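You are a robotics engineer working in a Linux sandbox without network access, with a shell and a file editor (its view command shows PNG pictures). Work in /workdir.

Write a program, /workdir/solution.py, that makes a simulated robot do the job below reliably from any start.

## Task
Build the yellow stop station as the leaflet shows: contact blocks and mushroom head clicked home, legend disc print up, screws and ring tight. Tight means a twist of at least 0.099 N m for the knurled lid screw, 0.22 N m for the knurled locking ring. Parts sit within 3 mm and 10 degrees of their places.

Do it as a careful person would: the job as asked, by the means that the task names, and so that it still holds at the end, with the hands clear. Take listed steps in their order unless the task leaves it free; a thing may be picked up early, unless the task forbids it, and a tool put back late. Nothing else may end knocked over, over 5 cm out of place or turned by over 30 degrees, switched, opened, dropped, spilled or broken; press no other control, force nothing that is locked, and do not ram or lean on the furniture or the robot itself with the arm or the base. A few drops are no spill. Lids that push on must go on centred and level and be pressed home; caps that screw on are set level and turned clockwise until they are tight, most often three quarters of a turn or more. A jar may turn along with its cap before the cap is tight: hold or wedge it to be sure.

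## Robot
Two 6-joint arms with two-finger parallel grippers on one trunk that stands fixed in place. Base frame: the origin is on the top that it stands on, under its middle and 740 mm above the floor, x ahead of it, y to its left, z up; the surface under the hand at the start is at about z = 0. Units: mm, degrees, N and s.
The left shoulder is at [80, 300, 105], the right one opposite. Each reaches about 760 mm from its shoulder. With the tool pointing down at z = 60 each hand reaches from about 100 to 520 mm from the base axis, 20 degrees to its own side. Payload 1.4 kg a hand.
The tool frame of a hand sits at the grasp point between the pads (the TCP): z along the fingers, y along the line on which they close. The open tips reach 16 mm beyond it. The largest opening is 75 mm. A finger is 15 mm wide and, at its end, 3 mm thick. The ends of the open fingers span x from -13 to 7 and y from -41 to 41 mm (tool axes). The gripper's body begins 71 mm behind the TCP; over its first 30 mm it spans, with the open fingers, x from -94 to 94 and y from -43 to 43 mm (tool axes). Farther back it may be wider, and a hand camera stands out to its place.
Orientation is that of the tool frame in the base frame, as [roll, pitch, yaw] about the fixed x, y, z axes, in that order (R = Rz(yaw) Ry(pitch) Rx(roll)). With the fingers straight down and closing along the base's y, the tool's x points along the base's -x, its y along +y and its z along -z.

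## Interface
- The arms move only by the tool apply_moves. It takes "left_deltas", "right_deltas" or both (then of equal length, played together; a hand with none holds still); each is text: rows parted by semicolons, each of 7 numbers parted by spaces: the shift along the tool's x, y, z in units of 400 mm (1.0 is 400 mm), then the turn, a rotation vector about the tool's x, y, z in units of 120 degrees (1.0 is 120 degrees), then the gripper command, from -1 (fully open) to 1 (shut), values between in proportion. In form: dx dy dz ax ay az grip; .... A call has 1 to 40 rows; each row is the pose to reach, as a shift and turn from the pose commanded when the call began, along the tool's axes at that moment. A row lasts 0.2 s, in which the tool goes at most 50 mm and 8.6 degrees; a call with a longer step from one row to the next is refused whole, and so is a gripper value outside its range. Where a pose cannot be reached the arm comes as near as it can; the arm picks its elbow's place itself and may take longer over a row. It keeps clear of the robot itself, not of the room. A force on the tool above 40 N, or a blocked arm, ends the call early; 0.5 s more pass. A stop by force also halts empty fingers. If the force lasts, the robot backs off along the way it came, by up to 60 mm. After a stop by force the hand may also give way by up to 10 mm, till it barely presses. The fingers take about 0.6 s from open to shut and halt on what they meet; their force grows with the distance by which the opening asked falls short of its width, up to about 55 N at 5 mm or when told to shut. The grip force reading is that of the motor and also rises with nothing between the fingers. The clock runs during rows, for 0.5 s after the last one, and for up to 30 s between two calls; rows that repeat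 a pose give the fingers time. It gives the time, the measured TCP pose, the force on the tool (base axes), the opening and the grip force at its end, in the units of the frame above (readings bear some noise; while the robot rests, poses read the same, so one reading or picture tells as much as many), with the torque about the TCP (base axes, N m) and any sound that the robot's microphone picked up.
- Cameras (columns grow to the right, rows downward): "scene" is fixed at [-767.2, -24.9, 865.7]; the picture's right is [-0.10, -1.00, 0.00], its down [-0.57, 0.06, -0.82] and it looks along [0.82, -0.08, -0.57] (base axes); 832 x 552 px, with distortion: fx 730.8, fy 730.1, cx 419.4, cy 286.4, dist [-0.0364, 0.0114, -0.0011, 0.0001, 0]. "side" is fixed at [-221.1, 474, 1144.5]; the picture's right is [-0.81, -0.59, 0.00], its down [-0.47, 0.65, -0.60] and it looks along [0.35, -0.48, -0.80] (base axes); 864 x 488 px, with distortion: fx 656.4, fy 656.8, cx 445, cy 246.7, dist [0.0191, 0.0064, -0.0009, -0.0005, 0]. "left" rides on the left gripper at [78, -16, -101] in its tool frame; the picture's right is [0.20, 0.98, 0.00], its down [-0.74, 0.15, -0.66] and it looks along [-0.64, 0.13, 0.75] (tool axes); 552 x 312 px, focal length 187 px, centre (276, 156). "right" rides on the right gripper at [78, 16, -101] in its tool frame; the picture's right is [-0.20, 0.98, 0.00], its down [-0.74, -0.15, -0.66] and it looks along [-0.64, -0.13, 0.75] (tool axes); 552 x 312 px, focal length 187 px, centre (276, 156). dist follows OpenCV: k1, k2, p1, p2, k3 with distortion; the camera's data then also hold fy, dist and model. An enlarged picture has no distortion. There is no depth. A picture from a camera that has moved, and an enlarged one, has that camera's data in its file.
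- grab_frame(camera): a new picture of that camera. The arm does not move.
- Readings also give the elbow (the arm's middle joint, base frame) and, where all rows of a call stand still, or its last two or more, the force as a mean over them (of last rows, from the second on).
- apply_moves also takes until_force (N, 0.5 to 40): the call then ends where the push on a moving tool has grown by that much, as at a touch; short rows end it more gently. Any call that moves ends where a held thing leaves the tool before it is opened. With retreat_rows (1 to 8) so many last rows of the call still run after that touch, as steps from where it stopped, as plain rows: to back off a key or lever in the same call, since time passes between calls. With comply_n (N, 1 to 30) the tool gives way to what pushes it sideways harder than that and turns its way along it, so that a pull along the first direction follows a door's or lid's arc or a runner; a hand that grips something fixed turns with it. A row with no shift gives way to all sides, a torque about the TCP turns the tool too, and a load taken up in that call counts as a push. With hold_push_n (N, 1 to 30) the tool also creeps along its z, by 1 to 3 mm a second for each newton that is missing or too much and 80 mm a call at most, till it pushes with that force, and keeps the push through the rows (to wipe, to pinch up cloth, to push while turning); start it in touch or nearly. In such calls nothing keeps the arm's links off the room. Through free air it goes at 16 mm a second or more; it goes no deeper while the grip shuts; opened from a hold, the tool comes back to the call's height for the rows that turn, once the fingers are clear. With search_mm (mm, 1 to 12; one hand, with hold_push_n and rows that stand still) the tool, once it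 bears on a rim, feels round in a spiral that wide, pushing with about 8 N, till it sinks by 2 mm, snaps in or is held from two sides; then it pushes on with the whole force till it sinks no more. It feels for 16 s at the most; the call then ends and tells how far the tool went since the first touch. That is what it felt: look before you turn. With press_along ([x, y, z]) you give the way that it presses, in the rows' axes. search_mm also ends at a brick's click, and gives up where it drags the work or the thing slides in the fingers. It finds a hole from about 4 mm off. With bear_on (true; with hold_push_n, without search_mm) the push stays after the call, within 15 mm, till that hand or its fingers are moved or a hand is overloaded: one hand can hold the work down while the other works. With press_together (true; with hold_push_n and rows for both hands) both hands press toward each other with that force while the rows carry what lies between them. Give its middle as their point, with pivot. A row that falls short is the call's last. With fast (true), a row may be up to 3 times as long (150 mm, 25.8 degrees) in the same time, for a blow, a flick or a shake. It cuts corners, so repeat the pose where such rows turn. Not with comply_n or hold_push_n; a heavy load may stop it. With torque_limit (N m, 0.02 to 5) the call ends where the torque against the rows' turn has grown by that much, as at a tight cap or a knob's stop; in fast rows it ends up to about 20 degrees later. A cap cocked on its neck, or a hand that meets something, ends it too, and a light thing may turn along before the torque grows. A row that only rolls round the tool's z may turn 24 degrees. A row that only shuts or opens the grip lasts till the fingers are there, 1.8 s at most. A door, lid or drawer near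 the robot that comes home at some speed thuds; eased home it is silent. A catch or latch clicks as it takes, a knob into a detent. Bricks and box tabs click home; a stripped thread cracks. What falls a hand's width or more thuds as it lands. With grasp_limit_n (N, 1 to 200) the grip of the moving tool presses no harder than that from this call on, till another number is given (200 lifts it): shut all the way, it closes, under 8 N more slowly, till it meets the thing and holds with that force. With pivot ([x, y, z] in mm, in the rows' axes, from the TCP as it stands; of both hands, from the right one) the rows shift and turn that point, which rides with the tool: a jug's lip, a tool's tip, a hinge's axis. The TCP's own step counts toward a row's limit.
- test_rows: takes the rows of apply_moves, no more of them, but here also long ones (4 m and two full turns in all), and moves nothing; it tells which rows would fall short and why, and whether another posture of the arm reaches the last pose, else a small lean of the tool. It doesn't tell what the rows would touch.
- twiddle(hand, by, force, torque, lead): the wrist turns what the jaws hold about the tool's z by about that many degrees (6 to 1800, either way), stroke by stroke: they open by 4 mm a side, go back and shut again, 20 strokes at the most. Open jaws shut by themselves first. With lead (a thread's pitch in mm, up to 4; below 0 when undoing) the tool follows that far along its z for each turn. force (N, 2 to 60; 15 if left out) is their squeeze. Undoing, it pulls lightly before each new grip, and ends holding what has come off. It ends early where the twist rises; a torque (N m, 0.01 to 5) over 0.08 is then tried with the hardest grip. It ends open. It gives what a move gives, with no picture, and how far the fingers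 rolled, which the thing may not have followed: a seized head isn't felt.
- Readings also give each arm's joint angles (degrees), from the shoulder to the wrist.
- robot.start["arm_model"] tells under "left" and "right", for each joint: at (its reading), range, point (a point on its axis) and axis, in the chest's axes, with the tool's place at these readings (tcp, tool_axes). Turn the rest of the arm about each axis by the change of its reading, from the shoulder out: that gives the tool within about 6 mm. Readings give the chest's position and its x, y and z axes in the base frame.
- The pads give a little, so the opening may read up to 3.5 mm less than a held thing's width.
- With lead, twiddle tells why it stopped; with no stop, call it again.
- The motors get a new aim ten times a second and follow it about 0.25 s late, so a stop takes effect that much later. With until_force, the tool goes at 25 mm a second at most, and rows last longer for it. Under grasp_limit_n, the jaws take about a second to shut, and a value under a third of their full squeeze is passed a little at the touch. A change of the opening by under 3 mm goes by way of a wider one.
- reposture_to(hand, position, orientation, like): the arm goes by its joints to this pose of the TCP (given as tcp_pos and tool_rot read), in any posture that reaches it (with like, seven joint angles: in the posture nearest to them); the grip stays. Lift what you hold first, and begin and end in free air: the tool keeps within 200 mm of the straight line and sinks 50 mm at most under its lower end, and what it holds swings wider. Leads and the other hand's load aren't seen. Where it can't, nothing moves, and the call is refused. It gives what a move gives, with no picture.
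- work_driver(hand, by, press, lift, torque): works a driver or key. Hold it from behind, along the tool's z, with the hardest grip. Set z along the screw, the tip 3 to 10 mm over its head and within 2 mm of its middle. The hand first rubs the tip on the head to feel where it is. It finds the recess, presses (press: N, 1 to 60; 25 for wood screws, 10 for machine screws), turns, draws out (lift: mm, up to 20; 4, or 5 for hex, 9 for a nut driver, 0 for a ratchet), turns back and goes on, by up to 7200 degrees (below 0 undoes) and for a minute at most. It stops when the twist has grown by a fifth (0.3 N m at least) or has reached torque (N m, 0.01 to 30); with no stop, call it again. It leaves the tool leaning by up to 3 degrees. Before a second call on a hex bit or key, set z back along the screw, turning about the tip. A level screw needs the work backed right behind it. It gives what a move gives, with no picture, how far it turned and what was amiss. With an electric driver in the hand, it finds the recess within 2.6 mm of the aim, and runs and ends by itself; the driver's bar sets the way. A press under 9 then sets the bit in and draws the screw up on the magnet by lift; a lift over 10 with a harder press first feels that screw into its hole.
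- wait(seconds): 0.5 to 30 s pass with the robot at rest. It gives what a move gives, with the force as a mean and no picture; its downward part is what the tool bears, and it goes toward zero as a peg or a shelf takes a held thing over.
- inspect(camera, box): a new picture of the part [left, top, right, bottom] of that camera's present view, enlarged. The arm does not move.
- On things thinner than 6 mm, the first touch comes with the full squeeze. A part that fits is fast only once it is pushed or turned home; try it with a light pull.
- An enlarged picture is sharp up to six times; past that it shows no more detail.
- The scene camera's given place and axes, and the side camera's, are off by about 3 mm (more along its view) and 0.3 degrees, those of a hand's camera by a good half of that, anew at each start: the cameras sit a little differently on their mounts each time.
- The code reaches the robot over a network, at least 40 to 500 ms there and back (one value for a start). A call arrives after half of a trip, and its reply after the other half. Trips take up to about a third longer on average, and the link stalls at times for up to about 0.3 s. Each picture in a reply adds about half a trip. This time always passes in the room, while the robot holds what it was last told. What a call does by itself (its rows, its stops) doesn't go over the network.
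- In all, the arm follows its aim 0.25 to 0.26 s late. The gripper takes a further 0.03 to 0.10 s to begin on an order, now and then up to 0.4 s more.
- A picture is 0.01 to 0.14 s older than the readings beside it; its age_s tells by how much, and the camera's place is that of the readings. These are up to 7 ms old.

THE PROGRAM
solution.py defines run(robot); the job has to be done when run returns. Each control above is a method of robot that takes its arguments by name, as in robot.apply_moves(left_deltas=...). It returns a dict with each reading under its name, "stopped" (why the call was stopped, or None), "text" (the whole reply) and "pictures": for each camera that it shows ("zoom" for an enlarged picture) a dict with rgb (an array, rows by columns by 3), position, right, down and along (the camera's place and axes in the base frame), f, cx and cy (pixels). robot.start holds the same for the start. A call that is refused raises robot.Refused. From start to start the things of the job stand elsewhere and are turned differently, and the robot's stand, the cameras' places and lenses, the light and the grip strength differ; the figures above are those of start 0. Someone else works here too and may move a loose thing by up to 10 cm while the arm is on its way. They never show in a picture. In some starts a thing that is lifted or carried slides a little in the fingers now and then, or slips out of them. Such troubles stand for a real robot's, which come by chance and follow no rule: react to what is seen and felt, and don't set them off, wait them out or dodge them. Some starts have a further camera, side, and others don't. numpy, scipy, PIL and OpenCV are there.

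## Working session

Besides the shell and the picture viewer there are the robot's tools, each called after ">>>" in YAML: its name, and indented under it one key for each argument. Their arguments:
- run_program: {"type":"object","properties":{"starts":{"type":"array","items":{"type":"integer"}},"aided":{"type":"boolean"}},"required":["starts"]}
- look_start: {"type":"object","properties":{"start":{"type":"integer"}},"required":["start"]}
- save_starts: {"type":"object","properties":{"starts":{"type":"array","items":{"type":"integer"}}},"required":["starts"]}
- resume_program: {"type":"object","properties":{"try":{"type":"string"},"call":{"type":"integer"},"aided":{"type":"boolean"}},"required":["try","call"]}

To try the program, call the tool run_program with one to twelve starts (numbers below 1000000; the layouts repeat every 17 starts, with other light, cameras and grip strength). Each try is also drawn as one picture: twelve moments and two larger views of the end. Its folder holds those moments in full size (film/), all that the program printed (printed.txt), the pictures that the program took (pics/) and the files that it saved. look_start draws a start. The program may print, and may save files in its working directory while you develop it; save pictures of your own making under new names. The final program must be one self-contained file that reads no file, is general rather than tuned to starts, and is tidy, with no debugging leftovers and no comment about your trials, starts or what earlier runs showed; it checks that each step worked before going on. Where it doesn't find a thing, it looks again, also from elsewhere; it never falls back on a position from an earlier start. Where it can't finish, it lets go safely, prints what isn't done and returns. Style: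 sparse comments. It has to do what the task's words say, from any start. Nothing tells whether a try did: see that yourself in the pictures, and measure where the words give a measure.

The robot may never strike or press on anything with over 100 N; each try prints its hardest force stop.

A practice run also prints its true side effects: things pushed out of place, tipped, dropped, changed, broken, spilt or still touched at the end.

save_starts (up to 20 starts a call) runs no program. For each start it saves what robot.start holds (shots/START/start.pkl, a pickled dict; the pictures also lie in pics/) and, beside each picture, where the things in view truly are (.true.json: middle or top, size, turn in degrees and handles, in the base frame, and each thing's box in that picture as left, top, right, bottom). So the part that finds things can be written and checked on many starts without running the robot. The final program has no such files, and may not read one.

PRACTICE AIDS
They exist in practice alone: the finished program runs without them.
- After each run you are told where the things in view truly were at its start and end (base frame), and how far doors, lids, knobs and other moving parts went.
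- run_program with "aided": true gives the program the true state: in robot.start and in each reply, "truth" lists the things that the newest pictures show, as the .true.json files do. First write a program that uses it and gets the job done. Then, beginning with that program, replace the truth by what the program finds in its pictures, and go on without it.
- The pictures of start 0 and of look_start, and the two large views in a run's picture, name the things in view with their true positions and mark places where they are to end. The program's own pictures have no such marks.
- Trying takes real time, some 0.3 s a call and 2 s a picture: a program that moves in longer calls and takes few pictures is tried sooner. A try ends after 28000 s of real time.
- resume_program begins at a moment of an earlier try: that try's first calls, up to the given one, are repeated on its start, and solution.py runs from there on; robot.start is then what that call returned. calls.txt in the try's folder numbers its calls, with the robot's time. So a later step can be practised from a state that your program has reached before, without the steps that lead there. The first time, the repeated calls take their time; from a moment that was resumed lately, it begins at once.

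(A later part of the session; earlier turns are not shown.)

```bash
cd /workdir && cat src/a_geometry.py src/b_shapes.py src/c_vision.py
```

```text
"""Assembles the stop station: contact blocks, grommets, lid, screws, legend disc, ring and mushroom head.

Parts are located by fitting their outlines to pictures. Every fit also refines one Kalman filter that holds the
parts' poses together with the errors of the arms and cameras. Units are mm, degrees and N.
"""
import collections
import contextlib
import functools
import itertools
import re

import cv2
import numpy as np
from scipy.spatial import ConvexHull
from scipy.spatial.transform import Rotation

# ---------------------------------------------------------------------------------------------- geometry

inv, norm = np.linalg.inv, np.linalg.norm


def turn(axis, degrees):
    a, i = np.radians(degrees), "xyz".index(axis)
    j, k = (i + 1) % 3, (i + 2) % 3
    M = np.zeros(np.shape(a) + (4, 4))
    M[..., i, i] = M[..., 3, 3] = 1
    M[..., j, j] = M[..., k, k] = np.cos(a)
    M[..., k, j], M[..., j, k] = np.sin(a), -np.sin(a)
    return M


def shift(x=0.0, y=0.0, z=0.0):
    M = np.tile(np.eye(4), np.broadcast(x, y, z).shape + (1, 1))
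    M[..., 0, 3], M[..., 1, 3], M[..., 2, 3] = x, y, z
    return M


def frame(axes, origin):
    return np.r_[np.c_[axes, origin], [[0, 0, 0, 1]]]


def twist(x):
    return frame(Rotation.from_rotvec(x[3:], degrees=True).as_matrix(), x[:3])


def untwist(M):
    return np.r_[M[:3, 3], Rotation.from_matrix(M[:3, :3]).as_rotvec(degrees=True)]


def adjoint(M):
    A = np.kron(np.eye(2), M[:3, :3])
    A[:3, 3:] = np.radians(np.cross(M[:3, 3], M[:3, :3].T).T)
    return A


def move(M, points):
    return np.asarray(points) @ np.swapaxes(M[..., :3, :3], -1, -2) + M[..., None, :3, 3]


def blend(a, b, share):
    return a @ twist(share * untwist(inv(a) @ b))


def spread(pose, across, up, tilt, yaw):
    """Covariance, in a pose's own axes, of errors that are given about the vertical."""
    R = np.kron(np.eye(2), pose[:3, :3])
    return R.T @ np.diag(np.square([across, across, up, tilt, tilt, yaw])) @ R


SHOULDER = {"left": np.array([60.0, 300, 105]), "right": np.array([60.0, -300, 105])}
LOWEST, HIGHEST = np.array([-148.0, -88, 2, -88, 2, -118]), np.array([148.0, 118, 175, 88, 178, 118])
JOINT_AXES = np.array([[0, 0, 1], [0, 1, 0], [0, 1, 0], [0, 1, 0], [0, 0, -1], [1, 0, 0]])
FLANGE = turn("y", 90) @ shift(44, 0, 166.2)


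def links(side, q):
    """The frames of the six joints and of the tool."""
    q = np.moveaxis(q, -1, 0)
    steps = [shift(*SHOULDER[side]) @ turn("z", q[0]), shift(20) @ turn("y", q[1]),
             shift(z=264) @ turn("y", q[2] - 90), shift(245, 0, 60) @ turn("y", q[3]),
             shift(74) @ turn("z", 90 - q[4]), turn("x", q[5]), FLANGE]
    return np.stack(list(itertools.accumulate(steps, np.matmul)), -3)


def forward(side, q):
    return links(side, q)[..., 6, :, :]


def inverse(side, pose):
    """Joint angles for tool poses; nan where they are out of reach."""
    wrist = pose @ inv(FLANGE)
    x, y, z = np.moveaxis(wrist[..., :3, 3] - SHOULDER[side], -1, 0)
    swing = np.degrees(np.arctan2(y, x))
    L = turn("z", -swing) @ wrist
    aside = np.degrees(np.arcsin(np.clip(L[..., 1, 0], -1, 1)))
    pitch = (np.degrees(np.arctan2(-L[..., 2, 0], L[..., 0, 0])) + 90) % 360 - 90
    roll = np.degrees(np.arctan2(-L[..., 1, 2], L[..., 1, 1]))
    out, up = np.hypot(x, y) - 20 - 74 * np.cos(np.radians(pitch)), z + 74 * np.sin(np.radians(pitch))
    span, fore = np.hypot(out, up), np.hypot(245, 60)
    with np.errstate(invalid="ignore"):
        shoulder = np.degrees(np.arctan2(out, up) - np.arccos((span**2 + 264**2 - fore**2) / (2 * span * 264)))
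        elbow = 180 - np.degrees(np.arccos((264**2 + fore**2 - span**2) / (2 * 264 * fore)) - np.arctan2(60, 245))
    return np.stack([swing, shoulder, elbow, pitch + 90 - shoulder - elbow, 90 - aside, roll], -1)


def jacobian(side, q, pose):
    """How a frame carried by the tool shifts and turns, in its own axes, per degree of each joint."""
    return np.stack([adjoint(inv(pose) @ F)[:, 3:] @ a for F, a in zip(links(side, q), JOINT_AXES)], 1)
# ---------------------------------------------------------------------------------------------- shapes

COLOURS = dict(table=(120, 138, 155), black=(20, 20, 20), white=(165, 160, 150), steel=(125, 121, 118),
               red=(160, 28, 28), green=(20, 95, 50), yellow=(200, 135, 2), brass=(130, 90, 15), rubber=(66, 66, 67),
               lemon=(170, 150, 10), finger=(45, 45, 45), grey=(95, 95, 98), hole=(25, 18, 8), shade=(70, 68, 64),
               unknown=(0, 0, 0))
MATERIAL = {name: i for i, name in enumerate(COLOURS)}


class Solid:
    """The convex hull of some points. weight and crease tell how far its outline and its folds can be trusted."""

    def __init__(self, points, material, weight=1.0, crease=0.0):
        self.points = np.array(points, float).reshape(-1, 3)
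        self.material, self.weight, self.crease = material, weight, crease
        hull = ConvexHull(self.points)
        planes, face = np.unique(hull.equations.round(5) + 0.0, axis=0, return_inverse=True)
        self.normals, self.offsets, face = planes[:, :3], -planes[:, 3], face.ravel()
        edges = np.concatenate([np.c_[hull.simplices[:, k - 1], hull.simplices[:, k - 2], face,
                                      face[hull.neighbors[:, k]]] for k in range(3)])
        self.edges = edges[edges[:, 2] < edges[:, 3]]

    def moved(self, pose, weight=1.0):
        return Solid(move(pose, self.points), self.material, self.weight * weight, self.crease)


def outline_at(z, x0, x1, y0, y1, cut=0.0):
    corners = itertools.product(((x0, 1), (x1, -1)), ((y0, 1), (y1, -1)))
    return [p for (x, i), (y, j) in corners for p in ((x + i * cut, y, z), (x, y + j * cut, z))]


def box(x0, x1, y0, y1, z0, z1, material, cut=0.0, **trust):
    return Solid([outline_at(z, x0, x1, y0, y1, cut) for z in (z0, z1)], material, **trust)


def lathe(profile, material, at=np.eye(4), sides=24, **trust):
    a, grow = np.arange(sides) * 2 * np.pi / sides, 1 + (np.pi / sides)**2 / 3
    rings = [np.c_[grow * r * np.cos(a), grow * r * np.sin(a), np.full(sides, z)] for r, z in profile]
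    return Solid(move(at, rings), material, **trust)


def cylinder(radius, z0, z1, material, at=np.eye(4), sides=24, **trust):
    return lathe([(radius, z0), (radius, z1)], material, at, sides, **trust)


class Model:
    def __init__(self, solids):
        self.solids = solids
        first = np.cumsum([(0, 0)] + [(len(s.points), len(s.normals)) for s in solids], 0)
        self.points, self.firsts = np.concatenate([s.points for s in solids]), first[1:-1, 0]
        self.normals = np.concatenate([s.normals for s in solids])
        self.offsets = np.concatenate([s.offsets for s in solids])
        self.edges = np.concatenate([s.edges + k.repeat(2) for s, k in zip(solids, first)])
        self.owner = np.repeat(np.arange(len(solids)), [len(s.edges) for s in solids])
        self.centres = np.array([s.points.mean(0) for s in solids])
        self.radii = np.array([norm(s.points - c, axis=1).max() for s, c in zip(solids, self.centres)])
        self.material = np.array([MATERIAL[s.material] for s in solids])
        self.weight, self.crease = np.array([(s.weight, s.crease) for s in solids]).T
        self.sharp = np.repeat(self.weight > 0, [len(s.points) for s in solids])
        self.middle = (self.points[self.sharp].min(0) + self.points[self.sharp].max(0)) / 2
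        self.size = norm(self.points - self.middle, axis=1).max()

    def cast(self, pose, rays):
        """Depth, solid and face normal that each camera ray meets first."""
        eye, ways = inv(pose)[:3, 3], np.asarray(rays) @ pose[:3, :3]
        depth, solid, normal = np.full(len(rays), np.inf), np.full(len(rays), -1), np.zeros((len(rays), 3))
        centres = self.centres - eye
        near = (centres**2).sum(1) - (ways @ centres.T)**2 / (ways**2).sum(1)[:, None] < self.radii**2
        for i in np.flatnonzero(near.any(0)):
            s, k = self.solids[i], np.flatnonzero(near[:, i])
            slope = ways[k] @ s.normals.T
            t = (s.offsets - s.normals @ eye) / np.where(slope == 0, 1e-12, slope)
            entries = np.where(slope < 0, t, -np.inf)
            entry = entries.max(1)
            hit = (entry > 0) & (entry < np.where(slope >= 0, t, np.inf).min(1)) & (entry < depth[k] - 1e-4)
            depth[k[hit]], solid[k[hit]], normal[k[hit]] = entry[hit], i, s.normals[entries.argmax(1)[hit]]
        return depth, solid, normal


def base_solids():
    solids = [box(-70, 70, -60, 60, 0, 10, "steel", 6, weight=0), box(-36, 36, -35, 35, 10, 13.2, "black", weight=0)]
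    ribs = [((-26.3, 26.3, 17.2, 20.25), (-27.2, 27.2, 18.5, 21.15)),
            ((23.15, 26.3, -20.25, 20.25), (24.45, 27.2, -21.15, 21.15)),
            ((6.15, 10.85, -19.2, 19.2), (7.45, 9.55, -18.2, 18.2))]
    for foot, top in ribs:
        solids += [box(*foot, 13.2, 18.8, "shade", weight=0.3),
                   Solid([outline_at(18.8, *foot), outline_at(20, *top)], "white")]
    solids += [box(-37, 37, 33.2, 36, 10, 42, "black"), box(34.2, 37, -8.3, 8.3, 10, 24, "black")]
    for s in (1, -1):
        solids += [box(34.2, 37, s * 8.3, s * 33.2, 10, 42, "black"),
                   lathe([(5.1, 13), (5.1, 46.5), (4.2, 47.3)], "black", shift(28, s * 27), 12)]
    return solids + [s.moved(turn("z", 180)) for s in solids[2:]]


def block_solids(colour):
    body = [outline_at(z, b - 5.97, 5.97 - b, b - 16.92, 16.92 - b) for z, b in ((0, 0), (38.2, 0), (39.7, 1.2))]
    return [Solid(body, colour), box(-2.55, 2.55, -4, 4, 39.7, 43, "white")] + [
        cylinder(2.9, 39.7, 40.2, "steel", shift(y=y), 12, weight=0.5) for y in (11.5, -11.5)]


def grommet_solids():
    boss = shift(z=9.8) @ turn("y", 90)
    half = [box(1.9, 4.9, -10.5, 10.5, 0, 18.8, "rubber", crease=0.4),
            lathe([(6, 4.9), (6, 6.75), (5.6, 7.55)], "rubber", boss, 16), cylinder(2.8, 6.5, 7.56, "black", boss, 12)]
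    return [box(-1.9, 1.9, -7.7, 7.7, 1.9, 18.8, "rubber", crease=0.4)] + half + [s.moved(turn("z", 180)) for s in half]


def lid_solids():
    return [box(-36.85, 36.85, -35.85, 35.85, 0, 34.2, "yellow", 1.65),
            lathe([(10.1, 34.2), (10.1, 47.3), (9.2, 48.7)], "black"),
            lathe([(5, 48.7), (5, 58.5), (4.1, 59.5)], "white", sides=16)] + [
        cylinder(2, 33, 34.21, "hole", shift(s * 28, s * 27), 12, weight=1.2) for s in (1, -1)]


def screw_solids():
    return [cylinder(7.75, 0, 13.8, "brass"), cylinder(1.76, -33.6, 0, "brass", sides=12)]


def disc_solids():
    return [cylinder(28.35, 0, 1.9, "lemon", sides=40), cylinder(11.3, 1, 1.91, "unknown", sides=32, weight=0.5)]


def ring_solids():
    return [cylinder(15.75, 0, 10, "table", sides=32, crease=0.3), cylinder(15.75, 10, 10.05, "steel", sides=32),
            cylinder(11.4, 9, 10.06, "unknown", sides=32, weight=0.25)]


def head_solids():
    return [lathe([(18.7, 10.1), (19.05, 10.9), (19.05, 18), (15, 21.5)], "red", sides=32),
            cylinder(11.2, 0, 10.1, "red")]


def holder_solids():
    return [box(-80, 80, -20, 20, 0, 18, "grey", 4, crease=0.5)] + [
        cylinder(2.6, 17, 18.01, "black", shift(x), 12) for x in (-65, -25)]


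@functools.lru_cache(8)
def finger_model(gap):
    sections = [[(6, 0, 12.3), (6.1, 2.75, 12.3), (-6.1, 1.5, 12.3), (-6.1, 0, 12.3)],
                [(6, 0.65, -13.6), (5.95, 7.4, -13.6), (-28, 3.6, -13.6), (-28, 0.6, -13.6)],
                [(6, 3.7, -55), (6.5, 24.2, -55), (-73, 11, -55), (-73, 5, -55)]]
    sections = np.array(sections) + [0, gap / 2, 0]
    fingers = [Solid(sections[k:k + 2] * [1, s, 1], "finger") for k in (0, 1) for s in (1, -1)]
    return Model(fingers + [box(-94, 10, -62, 62, -95, -55, "finger", weight=0)])
# ---------------------------------------------------------------------------------------------- outline fitting


def features(rgb):
    """Log brightness and two colour opponents, which shadows leave nearly unchanged."""
    r, g, b = np.moveaxis(np.asarray(rgb, np.float32), -1, 0)
    total = r + g + b + 60
    return np.stack([np.log(0.3 * r + 0.59 * g + 0.11 * b + 15), 4 * (r - g) / total, 2 * (r + g - 2 * b) / total], -1)


def expected_contrasts():
    f = features(list(COLOURS.values()))
    steps = f[:, None] - f[None]
    steps[..., 0] = np.sign(steps[..., 0]) * np.maximum(abs(steps[..., 0]) - 0.3, 0)
    return steps


CONTRAST = expected_contrasts()


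def picture_pose(picture):
    axes = Rotation.from_matrix(np.c_[picture["right"], picture["down"], picture["along"]]).as_matrix()
    return frame(axes, picture["position"])


class View:
    def __init__(self, picture):
        self.rgb, self.focal = picture["rgb"], picture["f"]
        self.centre, self.size = np.array([picture["cx"], picture["cy"]]) - 0.5, np.array(self.rgb.shape[1::-1])
        self.colours = cv2.GaussianBlur(np.float32(self.rgb), (0, 0), 0.7)
        self.features = features(self.colours)

    def project(self, points):
        return points[..., :2] / np.maximum(points[..., 2:], 1) * self.focal + self.centre

    def rays(self, pixels):
        return np.c_[(np.asarray(pixels) - self.centre) / self.focal, np.ones(len(pixels))]

    def sample(self, pixels):
        u, v = np.moveaxis(pixels.astype(np.float32), -1, 0)
        return cv2.remap(self.colours, u, v, cv2.INTER_LINEAR, borderMode=cv2.BORDER_REPLICATE)

    def sample_at(self, points, image, outside):
        """An image's values where a table of points appears."""
        u, v = np.moveaxis(np.clip(self.project(points), -9, 9999).astype(np.float32), -1, 0)
        return cv2.remap(image, u, v, cv2.INTER_LINEAR, borderValue=(outside,) * 4)


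class Outline:
    """Points on the edges of a model that a view should show, each with the contrast to expect there."""

    def __init__(self, view, model, pose, others, spacing):
        self.view, edges, owner = view, model.edges, model.owner
        facing = model.normals @ inv(pose)[:3, 3] > model.offsets
        a, b = facing[edges[:, 2]], facing[edges[:, 3]]
        sharp = (model.normals[edges[:, 2]] * model.normals[edges[:, 3]]).sum(1) < 0.6
        corners = move(pose, model.points)
        e = np.flatnonzero(((a != b) | (a & b & sharp & (model.crease[owner] > 0))) & (model.weight[owner] > 0)
                           & (corners[edges[:, :2], 2].min(1) > 20))
        along = view.project(corners[edges[e, 1]]) - view.project(corners[edges[e, 0]])
        length = np.minimum(norm(along, axis=1), 2000) + 1e-9
        marks = np.arange(spacing / 2, length.sum(), spacing)
        k = np.searchsorted(np.cumsum(length), marks)
        rest, e = ((np.cumsum(length)[k] - marks) / length[k])[:, None], e[k]
        points, solid = model.points[edges[e, 0]] * rest + model.points[edges[e, 1]] * (1 - rest), owner[e]
        pixels, normals = view.project(move(pose, points)), along[k, ::-1] * [1, -1] / norm(along[k], axis=1)[:, None]
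        normals *= np.sign(((pixels - view.project(move(pose, model.centres))[solid]) * normals).sum(1))[:, None]

        rays = view.rays(np.r_[pixels - 1.2 * normals, pixels + 1.2 * normals])
        depth, hit, face = model.cast(pose, rays)
        material = np.where(hit < 0, MATERIAL["table"], model.material[hit])
        for other, other_pose in others:
            other_depth, other_hit, _ = other.cast(other_pose, rays)
            nearer = other_depth < depth
            depth[nearer], hit[nearer], material[nearer] = other_depth[nearer], -1, other.material[other_hit[nearer]]
        (inner, outer), depth, face = material.reshape(2, -1), np.minimum(depth, 1e6).reshape(2, -1), np.split(face, 2)
        shown = (hit[:len(e)] == solid) & (depth[1] > move(pose, points)[:, 2] - 2.5)
        shown &= ((pixels > 3) & (pixels < view.size - 4)).all(1)
        folded = ((face[0] * face[1]).sum(1) < 0.6) | (abs(depth[0] - depth[1]) > 2.5)
        free = (inner == outer) | (inner == MATERIAL["unknown"]) | (outer == MATERIAL["unknown"])
        contrast = CONTRAST[outer, inner]
        size = norm(contrast, axis=1)
        weight = model.weight[solid] * np.where(inner == outer, model.crease[solid] * folded,
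                                                np.where(free, 0.6, np.minimum(size / 0.4, 1)))
        k = shown & (weight > 0.05)
        self.points, self.normals, self.weight, self.free = points[k], normals[k], weight[k], free[k]
        self.contrast = contrast[k] / (size[k, None] + 1e-9)
        self.level = np.where(self.free, 0.03, np.clip(0.05 * size[k], 0.022, 0.07))

    def pixels(self, pose):
        return self.view.project(move(pose, self.points))

    def response(self, gradient):
        signed = np.maximum((gradient * self.contrast[:, None]).sum(2), 0)
        return np.where(self.free[:, None], norm(gradient, axis=2), signed) / self.level[:, None]

    def best_slide(self, pose, reach):
        """The pose slid across the picture, by up to reach pixels, to where the edges match best."""
        step = max(2.0, reach / 18)
        grid = np.arange(-np.ceil(reach / step), np.ceil(reach / step) + 1) * step
        slides = np.stack(np.meshgrid(grid, grid), -1).reshape(-1, 2)
        at, out = self.pixels(pose)[:, None] + slides, 0.75 * step * self.normals[:, None]
        r = self.response((features(self.view.sample(at + out)) - features(self.view.sample(at - out))) / 3)
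        score = self.weight @ (r * r / (1 + r * r)) * (1 - 0.15 * (slides**2).sum(1) / reach**2)
        return shift(*slides[score.argmax()] * move(pose, self.points)[:, 2].mean() / self.view.focal) @ pose

    def find_edges(self, pose, reach):
        """Edges lie where the plain colours change fastest; the features tell how well they suit the model."""
        pixels, steps = self.pixels(pose), np.arange(-reach - 1.0, reach + 2)
        profile = self.view.sample(pixels[:, None] + steps[:, None] * self.normals[:, None])
        slope, looks = norm(profile[:, 2:] - profile[:, :-2], axis=2), features(profile)
        r = self.response((looks[:, 3:-1] - looks[:, 1:-3]) / 2)
        a, b, c = slope[:, :-2], slope[:, 1:-1], slope[:, 2:]
        peaks = np.where((b > a) & (b >= c) & (r > 0.4), r, 0)
        k = np.argsort(-peaks, 1)[:, :4]
        a, b, c, height = (np.take_along_axis(x, k, 1) for x in (a, b, c, peaks))
        fine = np.clip((a - c) / (2 * np.minimum(a - 2 * b + c, -1e-6)), -0.5, 0.5)
        self.found = (pixels * self.normals).sum(1)[:, None] + steps[2:-2][k] + fine
        self.strength = height**2 / (1 + height**2) * np.sqrt(height / (height[:, :1] + 1e-9))

    def misses(self, pose):
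        return self.found - (self.pixels(pose) * self.normals).sum(1)[:, None]

    def pull(self, pose, sigma):
        """Information matrix and vector of the found edges, for a twist of the model in its own axes."""
        miss, X = self.misses(pose), move(pose, self.points)
        share = self.strength * np.exp(-0.5 * (miss / sigma)**2)
        total = share.sum(1)
        weight = self.weight * total / (total + 0.15) / (4 * sigma**2)
        slide = np.c_[self.normals, -(self.normals * X[:, :2]).sum(1) / X[:, 2]] * (self.view.focal / X[:, 2:])
        J = np.c_[slide @ pose[:3, :3], np.radians(np.cross(self.points, slide @ pose[:3, :3]))]
        return J.T @ (J * weight[:, None]), J.T @ (weight * (share * miss).sum(1) / (total + 1e-12))

    def support(self, pose):
        matched = (self.strength * np.exp(-0.5 * (self.misses(pose) / 1.5)**4)).max(1)
        return float(matched @ self.weight / self.weight.sum())


class Fit:
    """A model's pose in a view, from a guess and its covariance. support is the share of its outline found.
    blur is how many mm larger or smaller than its model the thing may look."""

    def __init__(self, view, model, guess, covariance, others=(), start=None, blur=0.2):
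        self.guess, self.pose = guess, guess if start is None else start
        self.support = self.length = self.surprise = 0.0
        self.covariance, precision = covariance, inv(covariance)
        middle = guess @ shift(*model.middle)
        ray, scale = middle[:3, 3] @ guess[:3, :3], view.focal / max(middle[2, 3], 20)
        bias = np.diag(np.square([0.1, 0.1, 0.1, 0.3, 0.3, 0.3]))
        bias[:3, :3] += np.outer(ray, ray) * (blur / min(model.size, 50))**2
        across = np.eye(2, 3) @ (np.eye(3) - np.outer(middle[:3, 3], [0, 0, 1]) / middle[2, 3]) @ guess[:3, :3]
        across = across @ adjoint(shift(*-model.middle))[:3]
        reach = 3 * scale * np.sqrt(np.linalg.eigvalsh(across @ covariance @ across.T)[-1])
        for sigma in ([None] if reach > 5 and start is None else []) + [4, 2.5, 1.5, 0.8]:
            self.outline = Outline(view, model, self.pose, others, 4.0 if sigma else 6.0)
            if len(self.outline.points) < 8:
                return
            if sigma is None:
                self.pose = self.outline.best_slide(self.pose, reach)
                continue
            self.outline.find_edges(self.pose, int(2.5 * sigma + 2))
            for _ in range(4):
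                H, g = self.outline.pull(self.pose, sigma)
                temper = inv(np.eye(6) + H @ bias)
                self.covariance = inv(temper @ H + precision)
                back = untwist(inv(self.pose) @ guess)
                self.pose = self.pose @ twist(self.covariance @ (temper @ g + precision @ back))
        self.support, self.length = self.outline.support(self.pose), 4 * self.outline.weight.sum() / scale
        error = untwist(inv(guess) @ self.pose)
        self.surprise = np.sqrt(error @ precision @ error)
```

```bash
cd /workdir && cat src/d_world.py src/e_arm.py
```

```text
# ---------------------------------------------------------------------------------------------- the estimate


class Trouble(Exception):
    """A step did not go as planned and may be tried again."""


class Missing(Trouble):
    """A thing was not found from any viewpoint."""


class Belief:
    """One Gaussian over all unknown offsets and twists."""

    def __init__(self):
        self.mean, self.covariance = np.zeros(0), np.zeros((0, 0))

    def add(self, sigmas):
        index = len(self.mean) + np.arange(len(sigmas))
        self.mean, self.covariance = np.pad(self.mean, (0, len(sigmas))), np.pad(self.covariance, (0, len(sigmas)))
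        self.covariance[index, index] = np.square(sigmas)
        return index

    def fade(self, index, keep, covariance):
        self.mean[index] *= keep
        self.covariance[index] *= keep
        self.covariance[:, index] *= keep
        self.covariance[np.ix_(index, index)] += (1 - keep**2) * covariance

    def widen(self, index, covariance):
        self.covariance[np.ix_(index, index)] += covariance

    def matrix(self, terms):
        J = np.zeros((6, len(self.mean)))
        for index, block in terms:
            J[:, index] += block
        return J

    def predict(self, terms):
        J = self.matrix(terms)
        return J @ self.covariance @ J.T + 1e-4 * np.eye(6)

    def observe(self, row, miss, sigma):
        pull = self.covariance @ row
        self.mean += pull * miss / (row @ pull + sigma**2)
        self.covariance -= np.outer(pull, pull) / (row @ pull + sigma**2)

    def update(self, terms, fit):
        before = self.predict(terms)
        gain = self.covariance @ self.matrix(terms).T @ inv(before)
        self.mean += gain @ untwist(inv(fit.guess) @ fit.pose)
        self.covariance -= gain @ (before - fit.covariance) @ gain.T
        self.covariance = (self.covariance + self.covariance.T) / 2


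def between_pads(local, sigmas):
    """Covariance, in a held part's own axes, of errors that are given about the pads."""
    A = adjoint(inv(local) @ PADS)
    return A @ np.diag(np.square(sigmas)) @ A.T


class Thing:
    """fallen: it may lie any way up. askew: it doesn't rest squarely on the table."""

    def __init__(self, belief, kind):
        self.belief, self.kind, self.model, self.bodies = belief, kind, kind.model, kind.bodies
        self.index, self.anchor, self.hand, self.last = belief.add(np.zeros(6)), None, None, None
        self.free = np.outer(*[[1, 1, 1, 1, 1, not kind.round]] * 2)
        self.fallen = self.askew = False

    def put(self, pose, covariance, hand=None, askew=False):
        self.anchor, self.hand, self.askew = pose, hand, askew
        self.belief.fade(self.index, 0, covariance * self.free)

    def loosen(self, covariance):
        self.belief.widen(self.index, covariance * self.free)

    def lose(self, fallen=False):
        self.last, self.anchor, self.hand = self.pose, None, None
        self.fallen |= fallen

    @property
    def lost(self):
        return self.anchor is None

    @property
    def leeway(self):
        """How it may have shifted unseen."""
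        if self.hand:
            return self.free * between_pads(self.local, [2.5, 0.4, 2.5, 1.5, 7, 1.5])
        return self.free * (spread(self.pose, 3, 3, 8, 8) if self.askew else spread(self.pose, 4, 0.1, 0.1, 6))

    @property
    def local(self):
        """The pose in the hand that holds it, else in the base frame."""
        self.anchor = self.anchor @ twist(self.belief.mean[self.index])
        self.belief.mean[self.index] = 0
        return self.anchor

    @property
    def pose(self):
        return self.hand.pose @ self.local if self.hand else self.local

    @property
    def middle(self):
        return move(self.pose, [self.model.middle])[0]


class Camera:
    """A fixed camera. Its true pose is the given one times a small unknown twist."""

    def __init__(self, world, name, sigmas=(3, 3, 8, 0.3, 0.3, 0.3)):
        self.world, self.belief, self.name = world, world.belief, name
        picture = world.robot.start["pictures"][name]
        self.given, self.whole, self.mount = picture_pose(picture), View(picture), self.belief.add(sigmas)
        self.tone = None

    @property
    def eye(self):
        return self.given @ twist(self.belief.mean[self.mount])

    def terms(self, pose, hand=None):
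        """How the unknowns act on where a thing at this pose appears."""
        return [(self.mount, -adjoint(inv(pose) @ self.eye))]

    def shoot(self, low=0, high=1e4):
        """A picture enlarged on a box of pixels."""
        size = self.whole.size
        span = size * np.clip(((high - low) / size).max(), 1 / 6, 1)
        corner = np.clip((low + high - span) / 2, 0, size - span)
        reply = self.world.robot.inspect(camera=self.name, box=[int(round(v)) for v in (*corner, *(corner + span))])
        return View(reply["pictures"]["zoom"])

    def shoot_at(self, points, border):
        X = move(inv(self.eye), points)
        pixels, border = self.whole.project(X), border * self.whole.focal / max(X[:, 2].mean(), 50) + 4
        return self.shoot(np.maximum(pixels.min(0) - border, 0), np.minimum(pixels.max(0) + border, self.whole.size))

    def doubt(self, thing):
        """By how many mm a thing may appear beside where it is expected."""
        spread = self.belief.predict(self.terms(thing.pose, thing.hand) + [(thing.index, np.eye(6))])[:3, :3]
        ray = inv(thing.pose)[:3] @ self.eye[:, 3]
        return np.sqrt(np.trace(spread) - ray @ spread @ ray / (ray @ ray))

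    def around(self, *things):
        """Models and poses in the view of all but these things."""
        others = [(t.model, t.pose) for t in self.world.known() if t not in things]
        others += [(finger_model(arm.gap), arm.pose) for arm in self.world.arms]
        return [(model, inv(self.eye) @ pose) for model, pose in others]

    def behind(self, point, *things):
        """Where the ray through a point first meets the table or a thing other than these, and the material there."""
        eye = self.eye
        ray = move(inv(eye), [point])
        hits = [(eye[2, 3] / (eye[2, 3] - point[2]), "table")]
        for model, pose in self.around(*things):
            depth, solid, _ = model.cast(pose, ray)
            hits.append((depth[0], model.solids[solid[0]].material))
        depth, material = min(hits)
        return move(eye, depth * ray)[0], material

    def loosen(self):
        """Allows for a larger error in where the camera is."""

    def measure(self, view, thing, start=None):
        """Fits the thing in the view, allowing that it has shifted, and updates the belief if it is there."""
        terms, strict = self.terms(thing.pose, thing.hand) + [(thing.index, np.eye(6))], self.belief.covariance.copy()
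        guess, others = inv(self.eye) @ thing.pose, self.around(thing)
        start, blur = None if start is None else inv(self.eye) @ start, 0.8 if thing.hand else 0.2
        fit = first = Fit(view, thing.model, guess, self.belief.predict(terms), others, start, blur)
        if fit.support < 0.8 or fit.surprise > 4:
            thing.loosen(thing.leeway)
            if not thing.hand:
                self.loosen()
            loose = Fit(view, thing.model, guess, self.belief.predict(terms), others, start, blur)
            if loose.support > fit.support + (-0.02 if fit.surprise > 4 else 0.15 if thing.hand else 0.07):
                fit = loose
        lenience = (fit is first) * (0.28 if thing.hand else 0.12) + 0.04 * min(self.world.setbacks, 3)
        good = fit.support > thing.kind.least * (1 - lenience) and fit.surprise < 6
        if fit is first or not good:
            self.belief.covariance = strict
        if good:
            self.belief.update(terms, fit)
        debug_fit(self, view, thing, fit, good, fit is not first)  #dbg
        return good

    def view_of(self, *things, border=8.0):
        return self.shoot_at(np.concatenate([move(t.pose, t.model.points[t.model.sharp]) for t in things]), border)

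    def best_of(self, view, thing, poses, covariance, handicaps=0.0):
        """Of the fits from several poses the best one, as its support and its pose."""
        others = self.around(thing)
        fits = [Fit(view, thing.model, seen, covariance, others, seen) for seen in inv(self.eye) @ np.array(poses)]
        log("    best_of", thing.kind.name, np.array([fit.support for fit in fits]))  #dbg
        fit = fits[np.argmax(np.array([fit.support for fit in fits]) - handicaps)]
        debug_fit(self, view, thing, fit, True)  #dbg
        return fit.support, self.eye @ fit.pose
# ---------------------------------------------------------------------------------------------- the arms

SLACK = np.array([0.33, 0.5, 0.62, 0.47, 0.48, 0.42])  # how far friction lets each joint lag its command
STIFFNESS = np.radians([80, 80, 80, 10, 10, 10])  # N m a degree
ROCK = SLACK * [1, 1, -1, 1, 1, 1]
DRIFT = np.diag(np.square([0.7, 0.7, 0.7, 0.18, 0.18, 0.18]))  # what the arm's model leaves unexplained
PLAY = np.square([[0.12]])


def eased(length):
    """Shares of a way, one a row, that start and end gently and never step more than 1 / length."""
    rows = int(np.ceil(length + 1.5 * np.sqrt(min(length, 4)) + 0.2))
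    speed = np.minimum(np.minimum(np.arange(1, rows + 1), np.arange(rows, 0, -1)), 3.0)
    return np.cumsum(speed) / speed.sum()


class Arm(Camera):
    """An arm with its hand camera. Poses are true ones; joint angles are those that the motors read."""

    def __init__(self, world, side):
        super().__init__(world, side, (1.7, 1.7, 5, 0.2, 0.2, 0.2))
        self.offsets, self.stand = self.belief.add([1.5, 1.2, 1.5, 2.5, 2.5, 3.5]), self.belief.add([10, 8, 7])
        self.sag, self.play, self.drift = self.belief.add([0.2]), self.belief.add([0.12]), self.belief.add(np.zeros(6))
        self.belief.fade(self.drift, 0, DRIFT)
        self.joints, self.grip, self.load, self.chances = None, -1.0, None, 0
        self.met = self.clicked = False
        self.barred = []  # postures that proved hard to get to
        self.read(world.robot.start)
        self.command, self.parked = forward(side, self.joints), self.joints
        self.bracket = inv(self.command) @ self.given

    def read(self, reply):
        self.reply = reply
        axes = Rotation.from_euler("xyz", reply[self.name + "_tool_rot"], degrees=True).as_matrix()
        joints = inverse(self.name, frame(axes, reply[self.name + "_tcp_pos"]))
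        if self.joints is not None:
            self.belief.fade(self.drift, np.exp(-abs(joints - self.joints).sum() / 60 - 0.02), DRIFT)
            self.belief.fade(self.play, 0.3, PLAY)
        self.joints, self.gap = joints, reply[self.name + "_finger_gap"]

    def errors(self, q):
        x = self.belief.mean
        return x[self.offsets] + x[self.play] * np.eye(6)[0] + x[self.sag] * self.lever(q)

    @staticmethod
    def lever(q):
        return np.sin(np.radians(q[..., 1:2])) * 2 * np.eye(6)[1]

    @property
    def cargo(self):
        """Points all over the held part, in the tool frame."""
        return move(self.load.local, self.load.kind.balls) if self.load else ()

    def pose_at(self, q):
        x = self.belief.mean
        return shift(*x[self.stand]) @ forward(self.name, q + self.errors(q)) @ twist(x[self.drift])

    def joints_for(self, pose):
        x = self.belief.mean
        q = inverse(self.name, shift(*-x[self.stand]) @ pose @ inv(twist(x[self.drift])))
        return q - self.errors(q)

    @property
    def pose(self):
        return self.pose_at(self.joints)

    @property
    def eye(self):
        return self.pose @ self.bracket @ twist(self.belief.mean[self.mount])

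    def terms(self, pose, hand=None):
        if hand is self:
            return super().terms(pose)
        J = -jacobian(self.name, self.joints + self.errors(self.joints),
                      shift(*-self.belief.mean[self.stand]) @ pose)
        return super().terms(pose) + [
            (self.offsets, J), (self.play, J[:, :1]), (self.sag, J @ self.lever(self.joints)[:, None]),
            (self.stand, -np.eye(6, 3) @ pose[:3, :3].T), (self.drift, -adjoint(inv(pose) @ self.pose))]

    def loosen(self):
        self.belief.widen(self.drift, 10 * DRIFT)

    def find_fingers(self):
        """Measures how the camera sits on the hand."""
        model, terms = finger_model(self.gap), self.terms(self.pose, self)
        view = self.shoot_at(move(self.pose, [(6, s * self.gap / 2, z) for s in (1, -1) for z in (12, -25)]), 12)
        fit = Fit(view, model, inv(self.eye) @ self.pose, self.belief.predict(terms))
        debug_fit(self, view, None, fit, fit.support > 0.7)  #dbg
        if fit.support > 0.7:
            self.belief.update(terms, fit)
        return fit.support > 0.7

    def send(self, path, **options):
        """Commands joint angles, one set a row. Tells whether all rows were played."""
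        if np.isnan(path).any():
            raise Trouble("a pose is out of reach")
        robot, gap = self.world.robot, untwist(inv(self.command) @ forward(self.name, path[0]))
        lead_in = int(max(norm(gap[:3]) / 40, norm(gap[3:]) / 7.5) / (3 if options.get("fast") else 1))
        path = np.r_[np.linspace(self.commanded, path[0], lead_in + 2)[1:-1], path]
        for k in range(0, len(path), 40):
            poses = forward(self.name, path[k:k + 40])
            rows = [np.r_[untwist(inv(self.command) @ M) / np.repeat([400, 120], 3), self.grip] for M in poses]
            text = ";".join(" ".join(f"{v:.6f}" for v in row) for row in rows)
            try:
                self.read(robot.apply_moves(**{self.name + "_deltas": text}, **options))
            except robot.Refused as refusal:
                raise Trouble(f"a move was refused: {refusal}") from refusal
            text = self.reply["text"]
            self.clicked |= bool(re.search(r"heard:.*(snap|click)", text))
            self.world.popped |= bool(re.search(r"heard:.*pop", text))
            self.barred += [self.joints] * ("would meet" in text)
            played = not self.reply["stopped"] and "out of reach" not in text
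            self.command = poses[-1] if played else forward(self.name, self.joints)
            debug_send(self, played)  #dbg
            if self.load and (self.gap < 1 or "left the tool" in text):
                thing, self.load = self.load, None
                thing.lose(fallen=True)
                raise Trouble(f"the {thing.kind.name} slipped out of the fingers")
            if not played:
                return False
        return True

    @property
    def commanded(self):
        return inverse(self.name, self.command)

    def rows_along(self, path, speed=1.0):
        """Rows along densely spaced joint angles, each joint commanded ahead by its friction."""
        poses = forward(self.name, path)
        steps = np.maximum(norm(np.diff(poses[:, :3, 3], axis=0), axis=1) / 38,
                           norm(np.diff(poses[:, :3, :3], axis=0), axis=(1, 2)) / 0.15)
        way = np.r_[0, np.cumsum(np.maximum(steps, abs(np.diff(path, axis=0)).max(1) / 9) / speed + 1e-9)]
        rows = np.stack([np.interp(eased(way[-1]) * way[-1], way, angles) for angles in path.T], 1)
        return rows + SLACK * np.tanh(np.diff(rows, axis=0, prepend=path[:1]) / 0.05)

    def learn(self, goal):
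        """Puts half of what a free move has missed down to sag, which later commands then make up for."""
        self.command = forward(self.name, self.commanded + 0.5 * np.clip(self.joints - goal, -2 * SLACK, 2 * SLACK))

    def line(self, start, end):
        path = self.joints_for(np.array([blend(start, end, share) for share in np.linspace(0, 1, 12)]))
        if np.isnan(path).any():
            raise Trouble("a pose is out of reach")
        return np.clip(path, LOWEST + 0.8, HIGHEST - 0.8)

    def glide(self, *poses, speed=0.4):
        """Moves the tool along straight lines through the poses."""
        lines = [self.line(a, b) for a, b in zip((self.pose,) + poses, poses)]
        if self.send(np.concatenate([self.rows_along(line, speed) for line in lines])):
            self.learn(lines[-1][-1])

    def settle(self, pose, rows=12):
        """Rocks the joints about a nearby pose, less and less, so that friction leaves them in its middle."""
        goal = np.clip(self.joints_for(pose), LOWEST + 1, HIGHEST - 1)
        swing = np.linspace(1.7, 0.7, rows) * (-1)**np.arange(rows)
        if self.send(goal + np.r_[swing, 0][:, None] * ROCK):
            self.learn(goal)

    def travel(self, goal, gap=None):
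        """Goes round whatever is in the way to a pose or to joint angles, with the fingers at a gap."""
        goal = self.joints_for(goal) if np.ndim(goal) == 2 else goal
        if np.isnan(goal).any():
            raise Trouble("a pose is out of reach")
        path = Space(self.world, self).route(np.clip(goal, LOWEST + 1, HIGHEST - 1), self.gap, self.cargo)
        if not self.send(self.rows_along(path, 0.7 if self.load else 1.0)):
            raise Trouble("the arm was stopped on its way")
        self.learn(path[-1])
        if gap is not None and not self.load:
            self.open(gap)

    def sink(self, pose, speed=12.0):
        """Moves slowly to a pose with rocking joints, so that what the hand holds can find its own way."""
        path, rows = self.line(self.pose, pose), 4 + int(norm((pose - self.pose)[:3, 3]) / (0.2 * speed))
        shares = np.minimum(np.arange(1, rows + 1) / (rows - 3), 1)
        path = np.stack([np.interp(shares, np.linspace(0, 1, len(path)), angles) for angles in path.T], 1)
        path += 0.5 * SLACK * np.tanh((path[-1] - path[0]) / 0.3)
        return self.send(np.r_[path + 0.9 * (-1)**np.arange(rows)[:, None] * ROCK, path[-1:]])

    def lowest_tip(self, pose):
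        return min(move(pose, list(itertools.product((6, -6), (self.gap / 2, -self.gap / 2), [TIP]))), key=lambda p: p[2])

    def feel_table(self, pose):
        """Touches the table under a pose with the fingertips, which tells how high the hand is."""
        for depth in (3, 6):
            played = self.sink(shift(z=-depth - self.lowest_tip(pose)[2]) @ pose)
            tip = self.lowest_tip(self.pose)
            log("  table", depth, tip[2])  #dbg
            if not played or tip[2] > 3:
                return
            if tip[2] > 1.5 - depth:
                return self.belief.observe(self.belief.matrix(self.terms(shift(*tip))[1:])[2], tip[2], 0.3)

    def lead(self, point, force):
        """How far the commands have to run ahead of the joints to press straight down on a point."""
        J = jacobian(self.name, self.joints + self.errors(self.joints), shift(*point - self.belief.mean[self.stand]))
        return -force / 1000 * np.degrees(J[2]) / STIFFNESS

    def press(self, point, force):
        """Presses on a point that the tool already bears on, then lets up to a light push."""
        start, lead = self.commanded, self.lead(point, force)
        lead += SLACK * np.tanh(lead)
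        shares = np.r_[np.linspace(0.12, 1, 8), 1, 1][:, None]
        self.send(np.clip(start + shares * (self.joints + lead - start), LOWEST, HIGHEST))
        log("  press", force, "F", self.reply.get(self.name + "_mean force"), "z %.1f" % self.pose[2, 3], sounds(self.reply))  #dbg
        self.send(np.linspace(self.commanded, self.joints + 0.3 * lead, 4)[1:])

    def open(self, gap):
        grip = float(np.clip(1 - gap / 37.5, -1, 1))
        if grip != self.grip:
            self.grip = grip
            self.send([self.commanded])

    def shut(self, force=200):
        self.grip = 1.0
        self.send([self.commanded], grasp_limit_n=force)
```

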